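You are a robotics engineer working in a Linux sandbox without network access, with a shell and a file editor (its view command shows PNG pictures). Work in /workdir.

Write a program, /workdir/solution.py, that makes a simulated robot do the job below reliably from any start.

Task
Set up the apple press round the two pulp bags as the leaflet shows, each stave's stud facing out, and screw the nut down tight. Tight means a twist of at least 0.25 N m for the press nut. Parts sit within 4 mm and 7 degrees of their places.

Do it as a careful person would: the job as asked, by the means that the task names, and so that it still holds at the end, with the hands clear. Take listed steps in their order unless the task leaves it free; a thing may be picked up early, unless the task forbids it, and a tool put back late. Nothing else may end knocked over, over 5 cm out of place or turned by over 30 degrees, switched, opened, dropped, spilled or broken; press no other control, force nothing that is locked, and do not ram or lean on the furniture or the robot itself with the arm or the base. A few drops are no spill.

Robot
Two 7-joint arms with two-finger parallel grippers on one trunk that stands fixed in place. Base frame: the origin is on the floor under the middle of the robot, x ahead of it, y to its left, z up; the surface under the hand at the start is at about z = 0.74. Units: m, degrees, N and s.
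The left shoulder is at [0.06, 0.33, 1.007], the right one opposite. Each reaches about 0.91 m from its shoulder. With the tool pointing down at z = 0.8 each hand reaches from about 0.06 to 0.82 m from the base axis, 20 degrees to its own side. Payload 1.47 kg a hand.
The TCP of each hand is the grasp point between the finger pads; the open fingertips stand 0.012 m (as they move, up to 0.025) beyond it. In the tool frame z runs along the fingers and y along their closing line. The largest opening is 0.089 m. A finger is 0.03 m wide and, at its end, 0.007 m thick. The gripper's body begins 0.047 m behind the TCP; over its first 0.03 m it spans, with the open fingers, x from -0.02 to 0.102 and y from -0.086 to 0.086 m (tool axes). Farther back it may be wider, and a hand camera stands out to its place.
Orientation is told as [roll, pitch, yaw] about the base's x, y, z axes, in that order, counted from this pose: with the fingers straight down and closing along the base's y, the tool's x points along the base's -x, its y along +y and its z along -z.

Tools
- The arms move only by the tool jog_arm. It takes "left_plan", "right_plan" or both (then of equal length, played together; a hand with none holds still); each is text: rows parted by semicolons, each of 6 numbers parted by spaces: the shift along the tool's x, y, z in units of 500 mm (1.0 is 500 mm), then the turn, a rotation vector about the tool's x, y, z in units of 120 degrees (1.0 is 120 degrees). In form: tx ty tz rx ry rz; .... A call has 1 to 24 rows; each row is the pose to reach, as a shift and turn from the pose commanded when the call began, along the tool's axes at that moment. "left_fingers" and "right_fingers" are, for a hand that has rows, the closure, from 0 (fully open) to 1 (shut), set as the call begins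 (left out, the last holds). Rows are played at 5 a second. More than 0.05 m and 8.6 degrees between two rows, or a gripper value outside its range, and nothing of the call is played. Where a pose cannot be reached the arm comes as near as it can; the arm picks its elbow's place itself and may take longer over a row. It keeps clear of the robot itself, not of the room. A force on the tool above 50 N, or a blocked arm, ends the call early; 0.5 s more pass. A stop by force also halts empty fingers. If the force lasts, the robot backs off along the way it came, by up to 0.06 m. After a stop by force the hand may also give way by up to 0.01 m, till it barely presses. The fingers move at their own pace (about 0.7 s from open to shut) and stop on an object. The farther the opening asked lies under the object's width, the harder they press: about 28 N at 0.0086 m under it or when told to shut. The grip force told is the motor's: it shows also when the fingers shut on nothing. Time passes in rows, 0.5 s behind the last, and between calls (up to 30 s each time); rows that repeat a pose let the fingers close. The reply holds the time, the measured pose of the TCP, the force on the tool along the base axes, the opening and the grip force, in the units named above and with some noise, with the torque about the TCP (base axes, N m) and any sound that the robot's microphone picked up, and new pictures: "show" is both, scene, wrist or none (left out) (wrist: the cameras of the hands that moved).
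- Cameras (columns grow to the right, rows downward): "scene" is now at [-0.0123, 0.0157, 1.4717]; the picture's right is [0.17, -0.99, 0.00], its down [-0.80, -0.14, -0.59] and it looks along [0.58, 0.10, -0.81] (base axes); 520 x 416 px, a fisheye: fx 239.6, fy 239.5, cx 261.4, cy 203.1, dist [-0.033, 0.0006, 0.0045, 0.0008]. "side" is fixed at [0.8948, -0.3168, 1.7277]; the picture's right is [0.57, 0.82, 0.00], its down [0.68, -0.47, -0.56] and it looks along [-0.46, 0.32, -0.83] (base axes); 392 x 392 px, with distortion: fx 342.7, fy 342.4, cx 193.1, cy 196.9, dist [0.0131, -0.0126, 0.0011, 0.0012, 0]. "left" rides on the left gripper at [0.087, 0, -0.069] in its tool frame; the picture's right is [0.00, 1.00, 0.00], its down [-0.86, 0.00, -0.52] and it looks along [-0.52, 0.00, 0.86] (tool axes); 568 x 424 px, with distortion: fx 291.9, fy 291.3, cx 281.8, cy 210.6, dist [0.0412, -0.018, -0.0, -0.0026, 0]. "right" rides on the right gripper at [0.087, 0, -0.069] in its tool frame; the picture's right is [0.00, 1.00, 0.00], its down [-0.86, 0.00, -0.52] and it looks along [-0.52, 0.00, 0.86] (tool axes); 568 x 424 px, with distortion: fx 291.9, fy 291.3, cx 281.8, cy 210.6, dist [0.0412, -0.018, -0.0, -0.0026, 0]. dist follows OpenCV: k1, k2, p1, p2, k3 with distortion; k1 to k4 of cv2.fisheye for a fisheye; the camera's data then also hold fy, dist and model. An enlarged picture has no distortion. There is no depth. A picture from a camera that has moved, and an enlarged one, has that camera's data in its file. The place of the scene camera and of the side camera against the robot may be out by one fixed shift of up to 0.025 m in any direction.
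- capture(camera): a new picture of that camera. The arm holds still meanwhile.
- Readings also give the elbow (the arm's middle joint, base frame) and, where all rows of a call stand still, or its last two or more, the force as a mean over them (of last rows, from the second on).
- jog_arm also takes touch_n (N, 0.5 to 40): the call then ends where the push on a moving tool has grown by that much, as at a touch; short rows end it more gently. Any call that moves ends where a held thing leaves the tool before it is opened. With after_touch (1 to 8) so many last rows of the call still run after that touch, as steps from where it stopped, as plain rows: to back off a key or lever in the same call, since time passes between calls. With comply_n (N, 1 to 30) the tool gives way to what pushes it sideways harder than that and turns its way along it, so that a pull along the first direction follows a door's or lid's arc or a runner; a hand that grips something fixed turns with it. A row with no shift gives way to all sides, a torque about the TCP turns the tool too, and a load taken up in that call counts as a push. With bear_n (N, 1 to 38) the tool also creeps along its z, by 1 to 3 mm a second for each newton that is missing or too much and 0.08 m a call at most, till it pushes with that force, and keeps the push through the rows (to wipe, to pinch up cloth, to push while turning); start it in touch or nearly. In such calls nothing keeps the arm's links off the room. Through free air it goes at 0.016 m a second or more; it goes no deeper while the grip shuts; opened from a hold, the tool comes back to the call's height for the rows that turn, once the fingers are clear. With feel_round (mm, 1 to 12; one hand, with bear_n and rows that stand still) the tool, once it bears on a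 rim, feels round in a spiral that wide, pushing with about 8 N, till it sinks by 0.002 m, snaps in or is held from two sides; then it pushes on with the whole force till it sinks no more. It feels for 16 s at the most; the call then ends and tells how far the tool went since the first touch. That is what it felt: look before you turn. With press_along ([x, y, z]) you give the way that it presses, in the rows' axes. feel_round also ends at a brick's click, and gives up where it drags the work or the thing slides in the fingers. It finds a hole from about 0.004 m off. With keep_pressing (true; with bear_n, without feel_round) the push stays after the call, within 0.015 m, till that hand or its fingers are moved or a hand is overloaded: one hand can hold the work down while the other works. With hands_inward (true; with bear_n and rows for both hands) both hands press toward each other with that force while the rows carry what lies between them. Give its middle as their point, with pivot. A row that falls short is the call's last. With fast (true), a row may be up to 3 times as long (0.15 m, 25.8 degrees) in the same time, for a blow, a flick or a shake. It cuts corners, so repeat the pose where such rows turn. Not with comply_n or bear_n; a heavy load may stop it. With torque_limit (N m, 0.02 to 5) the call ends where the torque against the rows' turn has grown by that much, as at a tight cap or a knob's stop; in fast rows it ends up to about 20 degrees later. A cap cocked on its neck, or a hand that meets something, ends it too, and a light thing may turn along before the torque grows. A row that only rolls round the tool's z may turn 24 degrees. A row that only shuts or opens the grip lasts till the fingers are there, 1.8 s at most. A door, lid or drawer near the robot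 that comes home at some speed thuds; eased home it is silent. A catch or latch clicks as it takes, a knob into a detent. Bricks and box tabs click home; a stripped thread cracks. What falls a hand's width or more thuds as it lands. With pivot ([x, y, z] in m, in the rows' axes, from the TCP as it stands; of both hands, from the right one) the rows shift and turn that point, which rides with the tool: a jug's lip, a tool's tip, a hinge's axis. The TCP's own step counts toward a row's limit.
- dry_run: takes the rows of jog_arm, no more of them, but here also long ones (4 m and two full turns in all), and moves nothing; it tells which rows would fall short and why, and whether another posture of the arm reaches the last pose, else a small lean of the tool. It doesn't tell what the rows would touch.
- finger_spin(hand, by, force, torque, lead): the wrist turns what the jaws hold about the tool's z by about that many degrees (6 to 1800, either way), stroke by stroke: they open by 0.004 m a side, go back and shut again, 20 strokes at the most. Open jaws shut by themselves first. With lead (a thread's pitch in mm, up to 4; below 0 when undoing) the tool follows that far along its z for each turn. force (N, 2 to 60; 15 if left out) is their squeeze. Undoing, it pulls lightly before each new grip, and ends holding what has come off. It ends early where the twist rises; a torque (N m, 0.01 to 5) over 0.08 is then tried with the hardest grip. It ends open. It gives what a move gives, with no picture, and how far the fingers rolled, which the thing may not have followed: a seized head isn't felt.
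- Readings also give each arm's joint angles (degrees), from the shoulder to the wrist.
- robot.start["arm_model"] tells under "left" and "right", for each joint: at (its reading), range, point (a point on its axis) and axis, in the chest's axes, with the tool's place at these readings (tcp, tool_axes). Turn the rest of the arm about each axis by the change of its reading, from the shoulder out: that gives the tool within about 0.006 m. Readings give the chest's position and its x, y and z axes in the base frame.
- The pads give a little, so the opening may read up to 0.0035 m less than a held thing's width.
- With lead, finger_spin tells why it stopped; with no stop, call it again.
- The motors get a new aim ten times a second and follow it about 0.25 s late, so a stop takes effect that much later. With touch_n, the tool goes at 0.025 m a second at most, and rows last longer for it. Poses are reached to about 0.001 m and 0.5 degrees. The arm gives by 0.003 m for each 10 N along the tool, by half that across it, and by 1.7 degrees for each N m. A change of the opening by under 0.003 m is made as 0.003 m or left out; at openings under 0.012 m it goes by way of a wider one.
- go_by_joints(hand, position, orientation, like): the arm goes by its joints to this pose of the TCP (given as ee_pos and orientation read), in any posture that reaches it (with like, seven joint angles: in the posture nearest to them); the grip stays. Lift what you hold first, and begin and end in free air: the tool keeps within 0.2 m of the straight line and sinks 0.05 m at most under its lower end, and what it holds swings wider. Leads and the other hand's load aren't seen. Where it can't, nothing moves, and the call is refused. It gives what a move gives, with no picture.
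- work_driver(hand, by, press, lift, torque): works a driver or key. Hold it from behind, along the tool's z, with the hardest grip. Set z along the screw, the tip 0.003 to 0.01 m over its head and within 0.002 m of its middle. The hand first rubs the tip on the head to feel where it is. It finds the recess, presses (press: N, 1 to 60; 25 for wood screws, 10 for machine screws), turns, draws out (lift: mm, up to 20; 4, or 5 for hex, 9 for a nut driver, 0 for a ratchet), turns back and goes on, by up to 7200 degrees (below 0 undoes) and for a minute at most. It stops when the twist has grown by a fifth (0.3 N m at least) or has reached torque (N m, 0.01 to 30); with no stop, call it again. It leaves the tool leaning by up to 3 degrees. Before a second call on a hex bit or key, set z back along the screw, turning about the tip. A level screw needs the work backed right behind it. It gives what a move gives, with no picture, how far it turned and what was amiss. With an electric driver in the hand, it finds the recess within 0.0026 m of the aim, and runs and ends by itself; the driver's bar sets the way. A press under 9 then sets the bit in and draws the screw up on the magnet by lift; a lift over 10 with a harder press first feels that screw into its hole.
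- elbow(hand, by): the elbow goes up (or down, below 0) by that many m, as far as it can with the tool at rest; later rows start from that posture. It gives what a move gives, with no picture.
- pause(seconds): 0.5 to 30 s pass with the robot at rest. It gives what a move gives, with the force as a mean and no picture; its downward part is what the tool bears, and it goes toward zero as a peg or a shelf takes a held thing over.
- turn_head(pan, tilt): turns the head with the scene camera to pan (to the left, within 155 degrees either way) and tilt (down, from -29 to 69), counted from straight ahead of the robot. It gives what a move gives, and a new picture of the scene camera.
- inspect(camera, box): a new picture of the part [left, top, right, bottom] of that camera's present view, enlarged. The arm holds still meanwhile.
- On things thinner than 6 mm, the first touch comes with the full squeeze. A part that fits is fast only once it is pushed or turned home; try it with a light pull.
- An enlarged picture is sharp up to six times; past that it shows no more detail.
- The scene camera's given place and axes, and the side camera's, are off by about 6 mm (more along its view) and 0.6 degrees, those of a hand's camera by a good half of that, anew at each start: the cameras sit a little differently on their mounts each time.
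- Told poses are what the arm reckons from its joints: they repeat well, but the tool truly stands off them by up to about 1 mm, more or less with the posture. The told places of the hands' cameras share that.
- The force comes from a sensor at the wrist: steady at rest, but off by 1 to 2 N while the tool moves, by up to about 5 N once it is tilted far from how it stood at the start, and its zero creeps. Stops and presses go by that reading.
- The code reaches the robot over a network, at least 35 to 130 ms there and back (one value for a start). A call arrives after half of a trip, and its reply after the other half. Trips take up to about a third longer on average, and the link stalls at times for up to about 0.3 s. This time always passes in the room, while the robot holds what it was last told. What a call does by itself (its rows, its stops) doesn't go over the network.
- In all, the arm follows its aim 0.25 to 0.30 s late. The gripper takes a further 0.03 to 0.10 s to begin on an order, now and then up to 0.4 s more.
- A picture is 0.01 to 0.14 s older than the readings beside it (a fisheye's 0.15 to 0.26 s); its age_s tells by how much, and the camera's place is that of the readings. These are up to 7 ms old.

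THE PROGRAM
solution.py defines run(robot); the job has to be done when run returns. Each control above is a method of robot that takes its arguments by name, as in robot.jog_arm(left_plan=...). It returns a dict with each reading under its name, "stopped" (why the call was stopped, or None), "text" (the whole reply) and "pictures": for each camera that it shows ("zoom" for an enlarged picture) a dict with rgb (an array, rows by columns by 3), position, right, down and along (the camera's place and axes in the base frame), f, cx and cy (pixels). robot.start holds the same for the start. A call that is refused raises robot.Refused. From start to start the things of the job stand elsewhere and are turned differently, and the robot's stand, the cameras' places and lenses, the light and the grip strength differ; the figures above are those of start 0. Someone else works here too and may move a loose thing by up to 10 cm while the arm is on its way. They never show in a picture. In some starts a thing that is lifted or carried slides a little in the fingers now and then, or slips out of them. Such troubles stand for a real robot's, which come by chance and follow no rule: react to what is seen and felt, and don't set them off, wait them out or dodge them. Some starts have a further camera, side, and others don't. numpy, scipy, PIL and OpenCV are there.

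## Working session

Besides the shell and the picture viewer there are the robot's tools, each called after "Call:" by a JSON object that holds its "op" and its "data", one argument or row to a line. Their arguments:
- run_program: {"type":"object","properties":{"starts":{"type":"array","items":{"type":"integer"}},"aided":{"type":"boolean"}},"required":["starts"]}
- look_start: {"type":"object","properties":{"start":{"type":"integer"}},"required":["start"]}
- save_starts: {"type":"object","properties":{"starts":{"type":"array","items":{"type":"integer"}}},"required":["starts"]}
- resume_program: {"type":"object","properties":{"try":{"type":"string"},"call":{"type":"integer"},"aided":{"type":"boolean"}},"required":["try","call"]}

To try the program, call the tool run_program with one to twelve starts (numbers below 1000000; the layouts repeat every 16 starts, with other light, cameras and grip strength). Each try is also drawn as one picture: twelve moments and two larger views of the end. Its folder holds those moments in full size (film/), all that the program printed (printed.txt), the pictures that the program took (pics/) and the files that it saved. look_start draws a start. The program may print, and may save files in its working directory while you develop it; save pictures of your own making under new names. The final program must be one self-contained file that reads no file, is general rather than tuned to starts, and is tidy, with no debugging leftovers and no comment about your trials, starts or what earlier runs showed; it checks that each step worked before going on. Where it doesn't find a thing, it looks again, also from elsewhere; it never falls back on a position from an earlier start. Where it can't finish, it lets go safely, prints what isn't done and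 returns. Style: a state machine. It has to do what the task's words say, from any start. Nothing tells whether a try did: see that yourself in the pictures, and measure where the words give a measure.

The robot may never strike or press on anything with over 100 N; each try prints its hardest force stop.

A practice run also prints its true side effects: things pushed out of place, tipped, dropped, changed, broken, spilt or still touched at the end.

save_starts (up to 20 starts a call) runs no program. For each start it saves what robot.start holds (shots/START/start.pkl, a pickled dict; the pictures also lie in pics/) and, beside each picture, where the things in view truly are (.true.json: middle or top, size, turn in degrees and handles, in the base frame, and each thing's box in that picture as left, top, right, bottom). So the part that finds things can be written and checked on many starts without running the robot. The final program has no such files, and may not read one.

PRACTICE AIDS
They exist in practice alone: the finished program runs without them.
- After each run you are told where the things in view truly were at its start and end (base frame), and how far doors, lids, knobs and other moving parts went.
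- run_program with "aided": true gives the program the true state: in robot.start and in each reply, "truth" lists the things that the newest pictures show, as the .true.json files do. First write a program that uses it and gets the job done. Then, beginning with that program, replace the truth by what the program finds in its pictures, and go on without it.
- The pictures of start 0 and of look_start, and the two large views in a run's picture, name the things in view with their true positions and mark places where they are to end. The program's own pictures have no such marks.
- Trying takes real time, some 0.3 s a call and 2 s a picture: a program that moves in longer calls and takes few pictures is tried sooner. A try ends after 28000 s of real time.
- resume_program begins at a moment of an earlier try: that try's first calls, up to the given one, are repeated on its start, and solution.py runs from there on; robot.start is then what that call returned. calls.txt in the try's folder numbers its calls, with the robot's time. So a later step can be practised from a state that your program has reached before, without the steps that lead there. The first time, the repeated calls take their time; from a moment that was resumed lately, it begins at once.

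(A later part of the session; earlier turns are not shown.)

View /workdir/tmp/a.png

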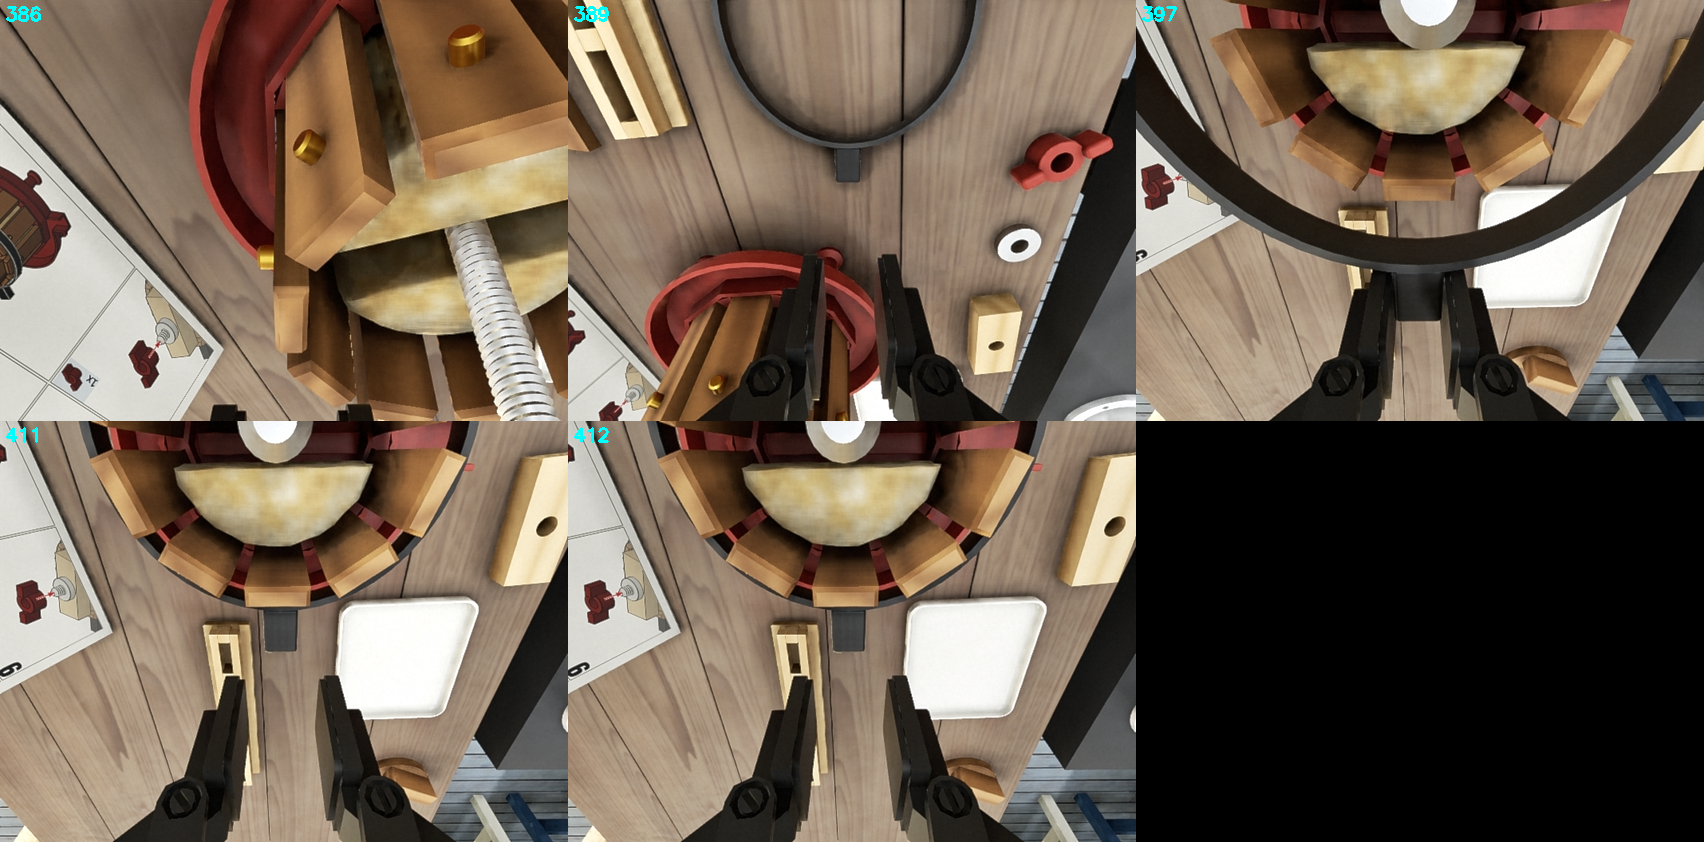

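```bash
cd /workdir; wc -l src/*.py; ls exp dev; cat src/i_job.py
```

```text
   214 src/a_geometry.py
   136 src/b_models.py
   228 src/c_views.py
   137 src/d_search.py
   134 src/e_kinds.py
   192 src/f_bench.py
   451 src/g_arms.py
   244 src/h_plans.py
   421 src/i_job.py
     4 src/z_run.py
  2161 total
dev:
basic.py
build.py
calls.py
dev_run.py
ed.py
kin0.py
lg.sh
lib.py
mock.py
mocks.sh
mont.py
pics.py
snap.py
times.py
tools.py

exp:
common.py
e1.py
e2.py
e3.py
go_on.py
hoop.py
hoop1.py
off.py


# ---------------------------------------------------------------- the job

# Where the left camera looks from and at, counted from the press, and how it is turned; the right one mirrors it.
CLOSE_STATIONS = [((-0.03, 0.10, 0.33), 180), ((0.02, 0.06, 0.36), 70), ((-0.16, -0.04, 0.31), 220)]
WIDE_STATIONS = [((-0.15, 0.12, 0.43), (-0.18, 0.12, 0)), ((-0.04, 0.30, 0.43), (-0.06, 0.30, 0)),
                 ((0.12, 0.16, 0.43), (0.05, 0.18, 0)), ((0.02, 0.24, 0.43), (0.18, 0.16, 0)),
                 ((0.10, 0.50, 0.43), (0.08, 0.42, 0)), ((-0.15, 0.50, 0.43), (-0.18, 0.43, 0))]
SETBACKS_IN_A_ROW = 14
HOOP_WEIGHT = 2.6
TIGHT, MOST_STROKES, NUT_CLEARANCE = 0.45, 24, 72 * MM
SNUG, NUT_GRIP = 0.25, (0, 0, 223 * MM)


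class State(enum.Enum):
    """Each state is run by the job's method of that name, which gives the next one."""

    FIND_PRESS = enum.auto()
    CALIBRATE = enum.auto()
    SURVEY = enum.auto()
    CHOOSE = enum.auto()
    LOOK = enum.auto()
    PICK = enum.auto()
    DRAG = enum.auto()
    CARRY = enum.auto()
    INSPECT = enum.auto()
    HAND_OVER = enum.auto()
    SEAT = enum.auto()
    VERIFY = enum.auto()
    SET_DOWN = enum.auto()
    SCREW = enum.auto()
    REGRIP = enum.auto()
    TIGHTEN = enum.auto()
    CHECK_NUT = enum.auto()
    RECOVER = enum.auto()
    FINISH = enum.auto()
    DONE = enum.auto()


class Job:
    """The state machine. A state that fails raises a Setback, which leads to RECOVER."""

    def __init__(self, robot):
        self.bench = Bench()
        self.arms = left, right = Arm(robot, 'left', self.bench), Arm(robot, 'right', self.bench)
        left.other, right.other = right, left
        self.planner = Planner(self.bench, self.arms)
        self.plan, self.seats, self.unsure_spot = None, [], None
        self.setbacks = self.surveys = self.parts_seen = self.strokes = self.idle_twist = 0
        self.calibrated = self.tight = False

    def run(self, state=State.FIND_PRESS):
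        while state is not State.DONE:
            try:
                state = getattr(self, state.name.lower())()
            except Setback as setback:
                print(f'{state.name}: {setback}')
                self.setbacks += 1
                state = State.RECOVER if self.setbacks <= SETBACKS_IN_A_ROW else State.FINISH

    @property
    def holder(self):
        return next((arm for arm in self.arms if arm.held), None)

    def open_steps(self):
        """The leaflet's steps that are still to do, each with the seats that are left."""
        filled = [(part.kind, part.seat) for part in self.bench.parts]
        steps = [(kind, [seat for seat in seats if (kind, seat) not in filled]) for kind, seats in STEPS]
        return [(kind, seats) for kind, seats in steps if seats]

    def park(self):
        """Sends both arms home, beginning with one that has a way."""
        with contextlib.suppress(Setback):
            self.arms[0].go_home()
        for arm in self.arms[::-1]:
            arm.go_home()

    def sidestep(self):
        """A shift of the cameras that differs from each look round to the next."""
        self.surveys += 1
        return turn(Z, 137 * self.surveys)[:3, :3] @ [0.06, 0, -0.03] * (self.surveys > 2)

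    def wide_views(self, arm, aside):
        middle, mirror = self.bench.press.pose[:3, 3], np.array([1, arm.sign, 1])
        return [arm.picture() for eye, target in WIDE_STATIONS
                if arm.aim(middle + mirror * (eye + aside), middle + mirror * (target + aside * [1, 1, 0]), 180)]

    def near_views(self, spot, aside):
        arm = self.arms[int(spot[1] < self.bench.press.pose[1, 3])]
        arm.ready_to_look()
        spot = np.array([*spot[:2], TABLE + 0.02])
        return [arm.picture() for offset in level(circle(0.11, 3, 180), 0.36)
                if arm.aim(spot + offset * [1, arm.sign, 1] + aside, spot, 180)]

    def search(self, views, middle, reach):
        self.bench.survey(views, middle[:2] - reach, middle[:2] + reach)

    # ------------------------------------------------------------ finding things

    def find_press(self):
        self.park()
        aside, views = self.sidestep(), []
        for arm in self.arms:
            arm.ready_to_look()
            if not arm.aim(aside + [0.40, arm.sign * 0.28, 1.2], aside * [2, 3, 0] + [0.52, arm.sign * 0.03, TABLE], 180):
                raise Setback(f'the {arm.side} arm cannot look over the bench')
            views.append(arm.picture())
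            arm.camera.learn_colours(views[-1:])
        found = self.bench.find_press(views)
        if found is None:
            raise Setback('the press base is not in sight')
        self.bench.parts = [Part(BASES, found)]
        return State.CALIBRATE

    def calibrate(self):
        """Measures the press and the cameras' mounts from many sides, and finds all the other things."""
        middle, aside, close, wide = self.bench.press.pose[:3, 3], self.sidestep(), [], []
        for arm in self.arms[::-1]:
            arm.ready_to_look()
            close += [arm.picture(middle + 0.07 * Z, 0.125) for eye, yaw in CLOSE_STATIONS
                      if arm.aim(middle + np.multiply(eye, [1, arm.sign, 1]), middle + 0.07 * Z, arm.sign * yaw)]
            wide += self.wide_views(arm, aside)
        self.bench.press.pose, quality = calibrate(self.bench.press.pose, close + wide)
        if quality < 0.6:
            raise Setback('the pictures of the press base do not agree')
        for arm in self.arms:
            arm.camera.learn_colours([view for view in wide if view.camera is arm.camera])
        self.search(wide, middle + 0.03 * X, [0.38, 0.7])
        self.calibrated, self.parts_seen = True, len(self.bench.parts)
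        return State.CHOOSE

    def survey(self):
        """Looks round the spot that is in doubt; over the whole bench if there is none or that doesn't help."""
        spot, self.unsure_spot, aside = self.unsure_spot, None, self.sidestep()
        if spot is not None:
            self.search(self.near_views(spot, aside / 2), spot, 0.24)
            return State.SURVEY if len(self.bench.parts) < self.parts_seen else State.CHOOSE
        views = []
        for arm in self.arms:
            arm.ready_to_look()
            views += self.wide_views(arm, aside)
        self.bench.refind_press(views)
        self.search(views, self.bench.press.pose[:3, 3] + 0.03 * X, [0.38, 0.7])
        self.parts_seen = len(self.bench.parts)
        return State.CHOOSE

    # ------------------------------------------------------------ taking a part

    def choose(self):
        """Plans to take a part for the next step; else to draw one clear, or to lay aside what is next to one."""
        if not self.open_steps():
            return State.FINISH
        kind, self.seats = self.open_steps()[0]
        parts = self.bench.strays()[:1] or self.bench.loose(kind)
        if parts and parts[0].kind is not kind:
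            kind, self.seats = parts[0].kind, []
        if not parts:
            raise Setback(f'no {kind.name} is in sight')
        self.plan = self.planner.pick(parts, self.seats)[1] or self.planner.drag(parts, self.seats)[1]
        if not self.plan:
            self.plan, self.seats = self.planner.pick(self.bench.neighbours(parts), [])[1], []
        if not self.plan:
            raise Setback(f'no {kind.name} can be reached')
        return State.LOOK

    def look(self):
        """Measures the chosen part from above it."""
        arm, part, tool, posture, way, opening = self.plan[:6]
        arm.other.go_home()
        if arm.opening > opening + 3 * MM:
            arm.fingers(opening)
        arm.travel(way[:1], postures=[posture])
        before, view = part.pose, arm.picture(part.middle, part.shape.radius + 0.035)
        if not self.bench.refit(part, [view]):
            raise Setback(f'the {part.kind.name} is not where it was')
        distance, angle = apart(part.pose @ inverse(before) @ tool, tool)
        if distance > 12 * MM or angle > 12:
            return State.CHOOSE
        if isinstance(self.plan, Drag):
            return State.DRAG
        found = self.planner.approach(arm, part, self.plan.grasp, arm.trace([tool], arm.joints))
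        if not found:
            raise Setback(f'the {part.kind.name} has less room than it seemed')
        self.plan = found[1]
        return State.PICK

    def pick(self):
        arm, part, _, _, way, opening, grasp = self.plan
        if arm.ease_in(way, opening) > 2.5 * MM:
            raise Setback(f'the fingers met something on their way to the {part.kind.name}')
        self.bench.vacated.append(part.middle[:2])
        arm.grip(part, grasp.width)
        arm.leave()
        return State.CARRY

    def drag(self):
        arm, part, tool, _, way, opening, by = self.plan
        arm.ease_in(way, opening)
        if not arm.feel(raised(tool, -0.01), 3, 2 * MM):
            raise Setback(f'the fingers found no {part.kind.name} to draw')
        arm.play([arm.tool, *line(arm.tool, shift(by) @ arm.tool, 5 * MM)], bear_n=6)
        part.pose = shift(by) @ part.pose
        arm.leave()
        self.unsure_spot, self.setbacks = part.middle, self.setbacks + 1
        return State.SURVEY

    # ------------------------------------------------------------ bringing it to its seat

    def carry(self):
        """Decides how the part in hand gets to a seat."""
        arm, self.plan = self.holder, None
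        part = arm.held
        if self.seats:
            self.plan = self.planner.seating(arm, part.kind, arm.hold, arm.width, self.seats, part)[1]
            if self.plan:
                return State.INSPECT if part.kind is STAVES and not part.stud_seen else State.SEAT
        if self.seats and part.kind is STAVES:
            self.plan = self.planner.hand_over(arm, self.seats)[1]
        return State.HAND_OVER if self.plan else State.SET_DOWN

    def check_stave(self, view):
        """Measures the stave in hand and looks for its stud; tells whether that is where it was taken to be."""
        arm = self.holder
        arm.measure_load(view)
        before = arm.held.pose
        find_stud(arm.held, [view], [arm.body], resting=False)
        arm.take(arm.held, arm.width)
        return apart(before, arm.held.pose)[1] < 90

    def inspect(self):
        """Shows the other camera the face of the stave that is likeliest to have the stud."""
        arm, self.plan = self.holder, None
        stave, other = arm.held, arm.other
        other.go_home()
        spots = self.planner.meeting_spots(other)
        facing = [2 * (1 - unit(other.chain.points[1] + 0.3 * X - T[:3, 3]) @ T[:3, 0]) for T in spots]
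        arm.travel([T @ inverse(arm.hold) for T in spots], facing + np.sin(np.arange(len(spots)) * self.setbacks))
        sights = unit([(1, y, z) for y in (0, 0.6, -0.6) for z in (0.6, 0, -0.6)]) @ stave.pose[:3, :3].T
        studs = place(inverse(arm.tool) @ stave.pose, [STUD, STUD * [1, 1, -1]])
        hidden = [arm.body[0].hides(place(inverse(arm.tool), stave.middle + 0.2 * sight), studs) @ [3, 0.5]
                  for sight in sights]
        other.look(stave.middle, sights, 0.2, np.array(hidden))
        self.check_stave(other.picture(stave.middle, 0.07))
        if not stave.stud_seen:
            raise Setback('the stud was not on the side that was looked at')
        return State.CARRY

    def hand_over(self):
        giver, stave, tool, posture, grasp, taker_posture = self.plan
        taker, opening = giver.other, grasp.width + 2 * PASSING_SLACK
        if not giver.is_at(tool):
            taker.go_home()
            giver.travel([tool], postures=[posture])
        if abs(taker.opening - opening) > 0.03:
            taker.fingers(opening)
        stand_off = backed(stave.pose @ grasp.pose, STAND_OFF)
        taker.travel([stand_off], postures=[taker.trace([stand_off], taker_posture)])
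        if not self.check_stave(taker.picture(stave.middle, 0.07)):
            return State.CARRY
        if not stave.stud_seen:
            return State.INSPECT
        tool = stave.pose @ grasp.pose
        if not can_pass(inverse(giver.hold), giver.width, grasp) or apart(backed(tool, STAND_OFF), stand_off)[0] > 0.02:
            raise Setback('the stave has slid in the fingers')
        if taker.ease_in([backed(tool, STAND_OFF / 2), tool], opening) > 2.5 * MM:
            raise Setback('the fingers met something on their way to the stave')
        taker.grip(stave, grasp.width)
        giver.fingers(giver.width + 2 * PASSING_SLACK)
        giver.move(backed(giver.tool, STAND_OFF))
        return State.CARRY

    def seat(self):
        """Lines the part up over its seat by a picture of both, and lowers it by feel."""
        arm, part, tool, posture, opening, seat, T = self.plan
        kind = part.kind
        arm.other.go_home()
        over = self.bench.press.pose @ T @ shift(kind.entry) @ inverse(arm.hold)
        arm.travel([over], postures=[arm.trace([over], posture)])
        view = arm.picture((part.middle + place(self.bench.press.pose @ T, kind.shape.middle)) / 2,
                           max(kind.shape.radius + 0.04, 0.085))
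        arm.measure_load(view)
        self.bench.refit_press(view)
        goal = self.bench.press.pose @ T
        tool = goal @ inverse(arm.hold)
        if Mover(arm.width, self.bench.bodies(part)).room(raised(tool, kind.drop), MM) < 0:
            raise Setback(f'the {kind.name} has slid too far in the fingers')
        arm.move(raised(tool, kind.entry[2]), speed=0.08)
        idle_twist = arm.moment[2]
        if kind is HOOPS:
            touched = not arm.feel(raised(tool, 5 * MM), 3, 3 * MM) and arm.settle(HOOP_WEIGHT, 9 * MM)
        else:
            touched = arm.feel(raised(tool, -5 * MM), 5, 4 * MM)
        if kind in (BRIDGES, WASHERS) and part.pose[2, 3] - goal[2, 3] > kind.leeway:
            arm.play([arm.tool] * 2, bear_n=8, feel_round=3)
            note('   round', mm(inverse(tool) @ arm.tool), arm.force, arm.moment)
        height = part.pose[2, 3] - goal[2, 3]
        if not touched or height > kind.leeway:
            arm.move(raised(arm.tool, kind.entry[2] - height), speed=0.08)
            part.stud_seen = False
            raise Setback(f'the {kind.name} stopped {height / MM:.0f} mm over its seat')
        part.seat = seat
        if kind is NUTS:
            self.idle_twist = idle_twist
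            return State.SCREW
        arm.release(opening)
        part.pose = goal
        arm.leave()
        return State.VERIFY

    def verify(self):
        """Checks that the part has stayed in its seat."""
        arm, part = self.plan[:2]
        goal, views = part.pose, [arm.picture(part.middle, part.shape.radius + 0.02)]
        if not self.bench.is_seated(part, goal, views):
            for sight in level(circle(0.35, 2, 90), 1):
                arm.look(part.middle, [sight], 0.26)
                views.append(arm.picture(part.middle, part.shape.radius + 0.03))
            if not self.bench.is_seated(part, goal, views):
                part.seat = None
                raise Setback(f'the {part.kind.name} does not sit right')
        if part.kind is STAVES and stud_mark(goal, views, self.bench.bodies(part)) < BRASS:
            part.seat, part.stud_seen = None, False
            find_stud(part, views, self.bench.bodies(part))
            raise Setback('the stave does not have its stud out')
        self.plan, self.setbacks = None, 0
        return State.CHOOSE

    def set_down(self):
        """Lays the part in hand on a free spot."""
        arm = self.holder
        self.setbacks += 1
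        self.plan = self.planner.clearing(arm, self.seats)[1]
        if not self.plan:
            raise Setback(f'there is no free spot for the {arm.held.kind.name}')
        _, part, tool, posture, opening = self.plan[:5]
        arm.other.go_home()
        arm.travel([raised(tool, 0.03)], postures=[arm.trace([raised(tool, 0.03)], posture)])
        arm.feel(raised(tool, -0.02), 4)
        arm.release(opening)
        arm.leave()
        self.plan, self.unsure_spot = None, part.middle
        return State.SURVEY

    # ------------------------------------------------------------ screwing the nut down

    def screw(self):
        """Turns the nut by half a turn about the spindle; in small steps from where the twist rises."""
        arm, press, start = self.holder, self.bench.press.pose, self.holder.tool
        rows = [press @ turn(Z, -angle) @ inverse(press) @ start for angle in np.linspace(0, 180, 24)[1:]]
        if arm.play(rows, bear_n=3, torque_limit=SNUG) or arm.moment[2] - self.idle_twist > SNUG / 2:
            note('   snug', -heading(arm.tool @ inverse(start)), arm.tool[:3, 3] / MM, arm.force, arm.moment, arm.opening / MM)
            return State.TIGHTEN
        note('   stroke', (arm.held.pose[2, 3] - TABLE) / MM, arm.tool[:3, 3] / MM, arm.force, arm.moment, arm.opening / MM)
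        self.bench.move_press(shift(*(arm.tool - rows[-1])[:2, 3] / 2, 0) @ press)
        return State.REGRIP

    def tighten(self):
        arm = self.holder
        for _ in range(12):
            twist = arm.wrench(turn(Z, 6))[5] - self.idle_twist
            note('   creep', heading(arm.tool), arm.tool[:3, 3] / MM, arm.force, arm.moment, arm.opening / MM, twist)
            if twist > TIGHT:
                return State.CHECK_NUT
        return State.REGRIP

    def regrip(self):
        """Opens the fingers clear of the nut's wings, goes back by half a turn and takes it again."""
        arm, nut = self.holder, self.holder.held
        self.strokes += 1
        if self.strokes > MOST_STROKES:
            return State.FINISH
        arm.release(NUT_CLEARANCE)
        upright = frame(place(self.bench.press.pose, NUT_GRIP), arm.tool[:3, 1], -Z)
        arm.play([arm.tool @ inverse(T) for T in STROKE[1:]])
        arm.move(upright @ inverse(STROKE[-1]))
        self.idle_twist = arm.moment[2]
        arm.grip(nut, 32 * MM)
        return State.SCREW

    def check_nut(self):
        arm = self.holder
        self.tight = True
        arm.release(NUT_CLEARANCE)
        arm.leave()
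        return State.FINISH

    # ------------------------------------------------------------ after a setback, and at the end

    def recover(self):
        """Gets both hands into free air, and goes on with what is held or with a fresh look."""
        if self.plan:
            self.planner.failed.append(self.plan.tool)
            self.plan, self.unsure_spot = None, self.plan.part.middle
        self.arms[0].call('pause', seconds=0.5)
        if self.holder and self.holder.held.seat is not None:
            self.holder.release(NUT_CLEARANCE)
        for arm in sorted(self.arms, key=lambda arm: arm.held is not None):
            arm.leave()
        if self.holder:
            self.unsure_spot = None
            return State.SET_DOWN if self.setbacks % 5 == 0 else State.CARRY
        return State.SURVEY if self.calibrated else State.FIND_PRESS

    def finish(self):
        """Lets go of what is held, gets the hands clear, and tells what isn't done."""
        self.seats = []
        with contextlib.suppress(Setback):
            if self.holder:
                self.set_down()
        with contextlib.suppress(Setback):
            if arm := self.holder:
                arm.feel(raised(arm.tool, TABLE - arm.tool[2, 3]), 4)
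                arm.release(arm.width + 0.01)
        for step in (*(arm.leave for arm in self.arms), self.park):
            with contextlib.suppress(Setback):
                step()
        left = [f'{len(seats)} x {kind.name} not set' for kind, seats in self.open_steps()]
        left += [] if self.tight else ['nut not tight']
        print('Not done: ' + ', '.join(left) + '.' if left else 'The press is set up and the nut is tight.')
        return State.DONE
```

```bash
cd /workdir; cat src/a_geometry.py src/b_models.py
```

```text
"""Sets up the apple press: bags, ten staves, hoop, half plates, bridge, washer and nut.

Parts are found by colour in the hand cameras' pictures and measured by fitting the edges of their
models. Lying staves are passed from hand to hand to stand them up. Lengths are in metres, angles
in degrees unless named otherwise, and poses are 4 x 4 matrices in the base frame.
"""
import collections
import contextlib
import enum
import functools
import itertools

import cv2
import numpy as np
from scipy import ndimage
from scipy.spatial import ConvexHull
from scipy.spatial.transform import Rotation
from scipy.stats import qmc

MM = 0.001
X, Y, Z = np.eye(3)
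TABLE = 0.74


# ---------------------------------------------------------------- poses

def turn(axis, degrees):
    """Pose that turns about an axis through the origin."""
    return pose(Rotation.from_rotvec(np.radians(degrees) * np.asarray(axis, float)).as_matrix())


def pose(axes=np.eye(3), origin=(0, 0, 0)):
    T = np.eye(4)
    T[:3, :3], T[:3, 3] = axes, origin
    return T


def shift(*by):
    return pose(origin=np.ravel(by))


def frame(origin, y, z):
    """Pose with the given z axis and a y axis as near to y as can be."""
    z = unit(z)
    x = unit(np.cross(y, z))
    return pose(np.column_stack([x, np.cross(z, x), z]), origin)


def twist(x):
    """Pose from a shift and a rotation vector in radians."""
    return pose(Rotation.from_rotvec(x[3:]).as_matrix(), x[:3])


def untwist(T):
    return np.concatenate([T[:3, 3], Rotation.from_matrix(T[:3, :3]).as_rotvec()])


def inverse(T):
    return pose(T[:3, :3].T, -T[:3, :3].T @ T[:3, 3])


def place(T, points):
    return np.asarray(points) @ T[:3, :3].T + T[:3, 3]


def unit(v):
    v = np.asarray(v, float)
    return v / np.maximum(np.linalg.norm(v, axis=-1, keepdims=True), 1e-12)


def apart(A, B):
    """Distance and angle between two poses."""
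    x = untwist(inverse(A) @ B)
    return np.linalg.norm(x[:3]), np.degrees(np.linalg.norm(x[3:]))


def heading(T):
    return np.degrees(np.arctan2(T[1, 0], T[0, 0]))


def raised(T, by):
    return shift(0, 0, by) @ T


def backed(tool, by):
    return tool @ shift(0, 0, -by)


def on_table(x, y, yaw, height=0.0):
    return shift(x, y, TABLE + height) @ turn(Z, yaw)


# ---------------------------------------------------------------- shapes (given in millimetres)

def rectangle(x0, x1, y0, y1):
    return np.array([(x0, y0), (x1, y0), (x1, y1), (x0, y1)], float)


def circle(radius, corners=32, first=0.0):
    a = np.radians(first + np.arange(corners) * 360 / corners)
    return radius * np.column_stack([np.cos(a), np.sin(a)])


def level(outline, z):
    return np.column_stack([outline, np.full(len(outline), z)])


def prism(outline, z0, z1):
    return np.vstack([level(outline, z0), level(outline, z1)])


def box(x0, x1, y0, y1, z0, z1):
    return prism(rectangle(x0, x1, y0, y1), z0, z1)


def ring(inner, outer, z0, z1, pieces):
    """A ring as convex pieces."""
    a, b = circle(inner, pieces), circle(outer, pieces)
    return [prism(np.array([a[k - 1], b[k - 1], b[k], a[k]]), z0, z1) for k in range(pieces)]


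def spaced(a, b, step):
    """Points evenly spread inside a line."""
    n = max(1, round(np.linalg.norm(b - a) / step))
    return a + (np.arange(n)[:, None] + 0.5) / n * (b - a)


def hull_edges(corners):
    """The edges of a convex solid: both ends, and the normals of the two faces that meet."""
    hull = ConvexHull(corners)
    for i, (triangle, beside) in enumerate(zip(hull.simplices, hull.neighbors)):
        for k, j in enumerate(beside):
            n, m = hull.equations[i, :3], hull.equations[j, :3]
            if i < j and n @ m < 0.9999:
                yield corners[triangle[k - 1]], corners[triangle[k - 2]], n, m


def rim_edges(outline, z, hole=False):
    """The edges round a level top face, or round a hole in it."""
    corners = level(outline, z)
    for a, b in zip(corners, np.roll(corners, -1, 0)):
        yield a, b, Z, unit(np.cross(b - a, Z)) * (-1 if hole else 1)


class Solids:
    """A union of convex solids, held as their faces' planes."""

    def __init__(self, pieces):
        self.pieces = [np.asarray(p) * MM for p in pieces]
        self.corners = np.vstack(self.pieces)
        self.low, self.high = self.corners.min(0), self.corners.max(0)
        self.middle = (self.low + self.high) / 2
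        self.radius = np.linalg.norm(self.corners - self.middle, axis=1).max()
        planes = [np.unique(ConvexHull(p).equations.round(6) + 0.0, axis=0) for p in self.pieces]
        self.planes = np.vstack(planes)
        self.first = np.cumsum([0] + [len(p) for p in planes[:-1]])

    def distance(self, points):
        """How far points lie outside, at the least; below zero inside."""
        d = points @ self.planes[:, :3].T + self.planes[:, 3]
        return np.maximum.reduceat(d, self.first, axis=-1).min(-1)

    def hides(self, eye, points, shrink=0.4 * MM):
        """Which points the solids hide from the eye."""
        at_eye = self.planes[:, :3] @ eye + self.planes[:, 3] + shrink
        rate = (points - eye) @ self.planes[:, :3].T
        t = -at_eye / np.where(abs(rate) < 1e-12, 1e-12, rate)
        enter = np.maximum.reduceat(np.where(rate <= -1e-12, t, 0), self.first, axis=1)
        leave = np.minimum.reduceat(np.where(rate > -1e-12, t, 1), self.first, axis=1)
        return (np.maximum(enter, 0) < np.minimum(leave, 1)).any(1)

    def skin(self):
        """Points on the solids' edges and corners."""
        lines = [spaced(a, b, 5 * MM) for p in self.pieces for a, b, _, _ in hull_edges(p)]
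        return np.vstack([self.corners] + lines)

    def scatter(self, count, beyond=0.0):
        """Points spread evenly through the solids' bounding box."""
        return qmc.Halton(3, scramble=False).random(count) * (self.high - self.low + 2 * beyond) + self.low - beyond

    def core(self):
        """Some points inside the solids."""
        points = self.scatter(5000)
        return points[self.distance(points) < -0.5 * MM][:48]

    def nearest(self, points, within):
        """The least distance of any of the points, where it is under `within`."""
        near = ((points > self.low - within) & (points < self.high + within)).all(1)
        return min(within, self.distance(points[near]).min()) if near.any() else within


class Shape(Solids):
    """A part's solids, with points along the edges that a picture can show."""

    def __init__(self, pieces, edges, step=4.0):
        super().__init__(pieces)
        rows = [(p * MM, unit(b - a), n, m) for a, b, n, m in edges for p in spaced(a, b, step)]
        self.points, self.tangents, self.normals, self.others = map(np.array, zip(*rows))
        self.sharp = (self.normals * self.others).sum(1) < 0.5


def gap(solids, T, others, within):
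    """The room between solids at the pose T and other (solids, pose) pairs, up to `within`."""
    middle, back = place(T, solids.middle), inverse(T)
    for other, U in others:
        if np.linalg.norm(place(U, other.middle) - middle) < solids.radius + other.radius + within:
            across = back @ U
            corners = place(across, other.corners)
            if (corners.max(0) > solids.low - within).all() and (corners.min(0) < solids.high + within).all():
                within = solids.nearest(place(across, other.skin), within)
                within = other.nearest(place(inverse(across), solids.skin), within)
    return within


def turned(points, degrees):
    """Points turned about the z axis."""
    n = points.shape[1]
    return points @ turn(Z, degrees)[:n, :n].T


def segment(flat, depth, half_chord, corners=11):
    """Outline of the piece of a disc that lies beyond x = flat."""
    radius = (half_chord ** 2 + depth ** 2) / (2 * depth)
    a = np.linspace(-1, 1, corners) * np.arcsin(half_chord / radius)
    return radius * np.column_stack([np.cos(a), np.sin(a)]) + [flat + depth - radius, 0]


def rounded(x, y, radius):
    """Outline of a rectangle with round corners."""
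    quarter = circle(radius, 12)[:4] + [x - radius, y - radius]
    return np.vstack([quarter, quarter[::-1] * [-1, 1], -quarter, quarter[::-1] * [1, -1]])


def joined(*lists):
    return [item for items in lists for item in items]


def plain(*pieces, also=(), step=4.0):
    """A shape that shows all the edges of its pieces."""
    return Shape(pieces, joined(*map(hull_edges, pieces), also), step)


# The press stands on the table with its spout towards -x. The other parts have z up as they are
# to sit on it, and the spindle as their z axis; a stave has its stud towards x and z.
SOCKET_ANGLES = 18 + 36 * np.arange(10)
SOCKET_RADIUS, SOCKET_MOUTH, PRESS_FLOOR, SPINDLE_TOP = 62 * MM, 52 * MM, 36 * MM, 208 * MM
STAVE_HALF, STUD = 56 * MM, np.array([8, 0, 26]) * MM


def press_shape():
    corner = 1 / np.cos(np.radians(18))
    edges = joined(
        *[rim_edges(turned(rectangle(56.7, 67.4, -15.3, 15.3), a), 52, hole=True) for a in SOCKET_ANGLES],
        rim_edges(circle(71.2 * corner, 10), 52), rim_edges(circle(53.3 * corner, 10), 52, hole=True),
        rim_edges(circle(102.3, 48), 54), rim_edges(circle(98.1, 48), 54, hole=True),
        list(rim_edges(rectangle(-48, 48, -6, 6), 44))[::2], rim_edges(circle(4.1, 12), 208))
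    spindle = np.vstack([prism(circle(7, 12), 30, 203), level(circle(4.1, 12), 208)])
    feet = [prism(circle(12, 6) + spot, 0, 30) for spot in rectangle(-57, 57, -57, 57)]
    return Shape([spindle, prism(circle(102, 24), 29, 36), box(-127, -100, -15, 15, 30, 47), *feet,
                  *ring(99, 102.3, 36, 54, 24), *ring(53.3 * corner, 71.2 * corner, 36, 52, 10)], edges)


def stave_shape():
    board = np.vstack([box(-5, 5, -15, 15, -53, 53), box(-3.5, 3.5, -13.5, 13.5, -56, 56)])
    stud = prism(circle(3.5, 8), 5, 11)[:, [2, 0, 1]] + [0, 0, 26]
    return Shape([board, stud], hull_edges(board), 3), Solids([board])


def hoop_shape():
    ears = [box(-9, 9, 73, 100, 3, 13), box(-9, 9, -100, -73, 3, 13)]
    edges = joined(rim_edges(circle(73.6, 48), 16), rim_edges(circle(69.8, 48), 16, hole=True),
                   [(a, b, -n, -m) for a, b, n, m in rim_edges(circle(73.6, 48), 0, hole=True)],
                   [(a, b, -n, -m) for a, b, n, m in rim_edges(circle(69.8, 48), 0)], *map(hull_edges, ears))
    return Shape(ring(69.8, 73.6, 0, 16, 24) + ears, edges)


def tray_shape():
    outer, inner = rounded(83, 70, 16), rounded(79, 66, 12)
    wall = [prism(np.array([inner[k - 1], outer[k - 1], outer[k], inner[k]]), 0, 13.5) for k in range(16)]
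    return Shape([prism(outer, 0, 4), *wall], rim_edges(rounded(81, 68, 16), 13.5))


def leaflet_shape():
    """A sheet that leans back on its stand."""
    sheet = np.array([(0, -211, 4), (0, 211, 4), (152, 211, 275), (152, -211, 275)])
    edges = [(a, b, unit([-271, 0, 152]), unit((a + b) / 2 - sheet.mean(0)))
             for a, b in zip(sheet, np.roll(sheet, -1, 0))]
    return Shape([np.vstack([sheet, level(rectangle(0, 190, -211, 211), 0)])], edges, 8)


PRESS, (STAVE, BOARD), HOOP, TRAY = press_shape(), stave_shape(), hoop_shape(), tray_shape()
SPOUT = plain(box(-126, -112, -12, 12, 32, 44))
BAG = plain(np.vstack([prism(segment(11, 37, 46.5), 0, 80), level(segment(11, 39, 49.5), 40)]))
PLATE = plain(prism(segment(9, 45, 53.2), 0, 12), box(19, 41, -34, 34, 12, 42), step=3)
BRIDGE = plain(box(-20, 20, -50, 50, 0, 24), also=rim_edges(circle(8, 16), 24, hole=True), step=3)
WASHER = plain(prism(circle(18, 32), 0, 10), also=rim_edges(circle(7.6, 16), 10, hole=True))
NUT = plain(prism(circle(15, 24), 0, 20.5), box(-5, 5, 13, 29, 5, 25), box(-5, 5, -29, -13, 5, 25),
            also=rim_edges(circle(7.4, 16), 20.5, hole=True), step=3)
RACK = plain(box(-14, 14, -125, 125, 8, 28), box(-24, 24, -125, 125, 0, 8), also=joined(
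    *[rim_edges(rectangle(-5.5, 5.5, y - 19, y + 19), 28, hole=True) for y in range(-96, 97, 48)]))
LEAFLET = leaflet_shape()


# ---------------------------------------------------------------- the gripper, in the tool frame

FULL_OPENING = 88.9 * MM


def fingertip(opening):
    """How far the fingertips stand beyond the TCP; the fingers swing on links."""
    return np.sqrt((55 * MM) ** 2 - (opening / 2 - 9 * MM) ** 2) - 30 * MM


def finger_pieces(millimetres):
    y, tip = millimetres / 2, fingertip(millimetres * MM) / MM
    bend = [np.interp(millimetres, (0, 17, 41, 89), at) for at in ((54, 62, 71, 87), (-39, -41, -46, -66))]
    links = np.array([(y + 14, tip - 40), bend, (50, bend[1] - 20), (12, -50), (y + 2, tip - 39)])
    one = [box(-15, 15, y, y + 6.7, tip - 39, tip), box(-9, 9, y + 6, y + 14, tip - 45, tip - 9),
           prism(links, -9, 9)[:, [2, 0, 1]]]
    return one + [piece * [1, -1, 1] for piece in one]


@functools.cache
def fingers(millimetres):
    return Solids(finger_pieces(millimetres))


@functools.cache
def gripper(millimetres):
    body = np.vstack([box(-20, 24, -52, 52, -60, -47), box(-37, 37, -45, 45, -150, -140)])
    camera = np.vstack([box(75, 110, -13, 13, -100, -65), box(30, 40, -6, 6, -128, -115)])
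    return Solids(finger_pieces(millimetres) + [body, camera, box(-55, -25, -17, 17, -120, -80),
                                                prism(circle(52, 8), -290, -150)])


def whole_mm(length):
    return int(round(length / MM))


def fingertip_shape():
    """The open fingertips' outline as the hand's own camera sees it."""
    ends = [((-15.1, 44.9, -22), (-15.1, 44.9, 7)), ((-11, 44.9, 11), (11, 44.9, 11)),
            ((15.3, 47.4, 10.2), (15.3, 51.1, 10.2)), ((15.3, 52.15, -2), (15.3, 52.15, 7.2))]
    edges = [(*np.multiply(pair, [1, side, 1]), X, Z) for pair in ends for side in (1, -1)]
    return Shape(finger_pieces(89), edges, 2.5)


FINGERTIPS = fingertip_shape()
```

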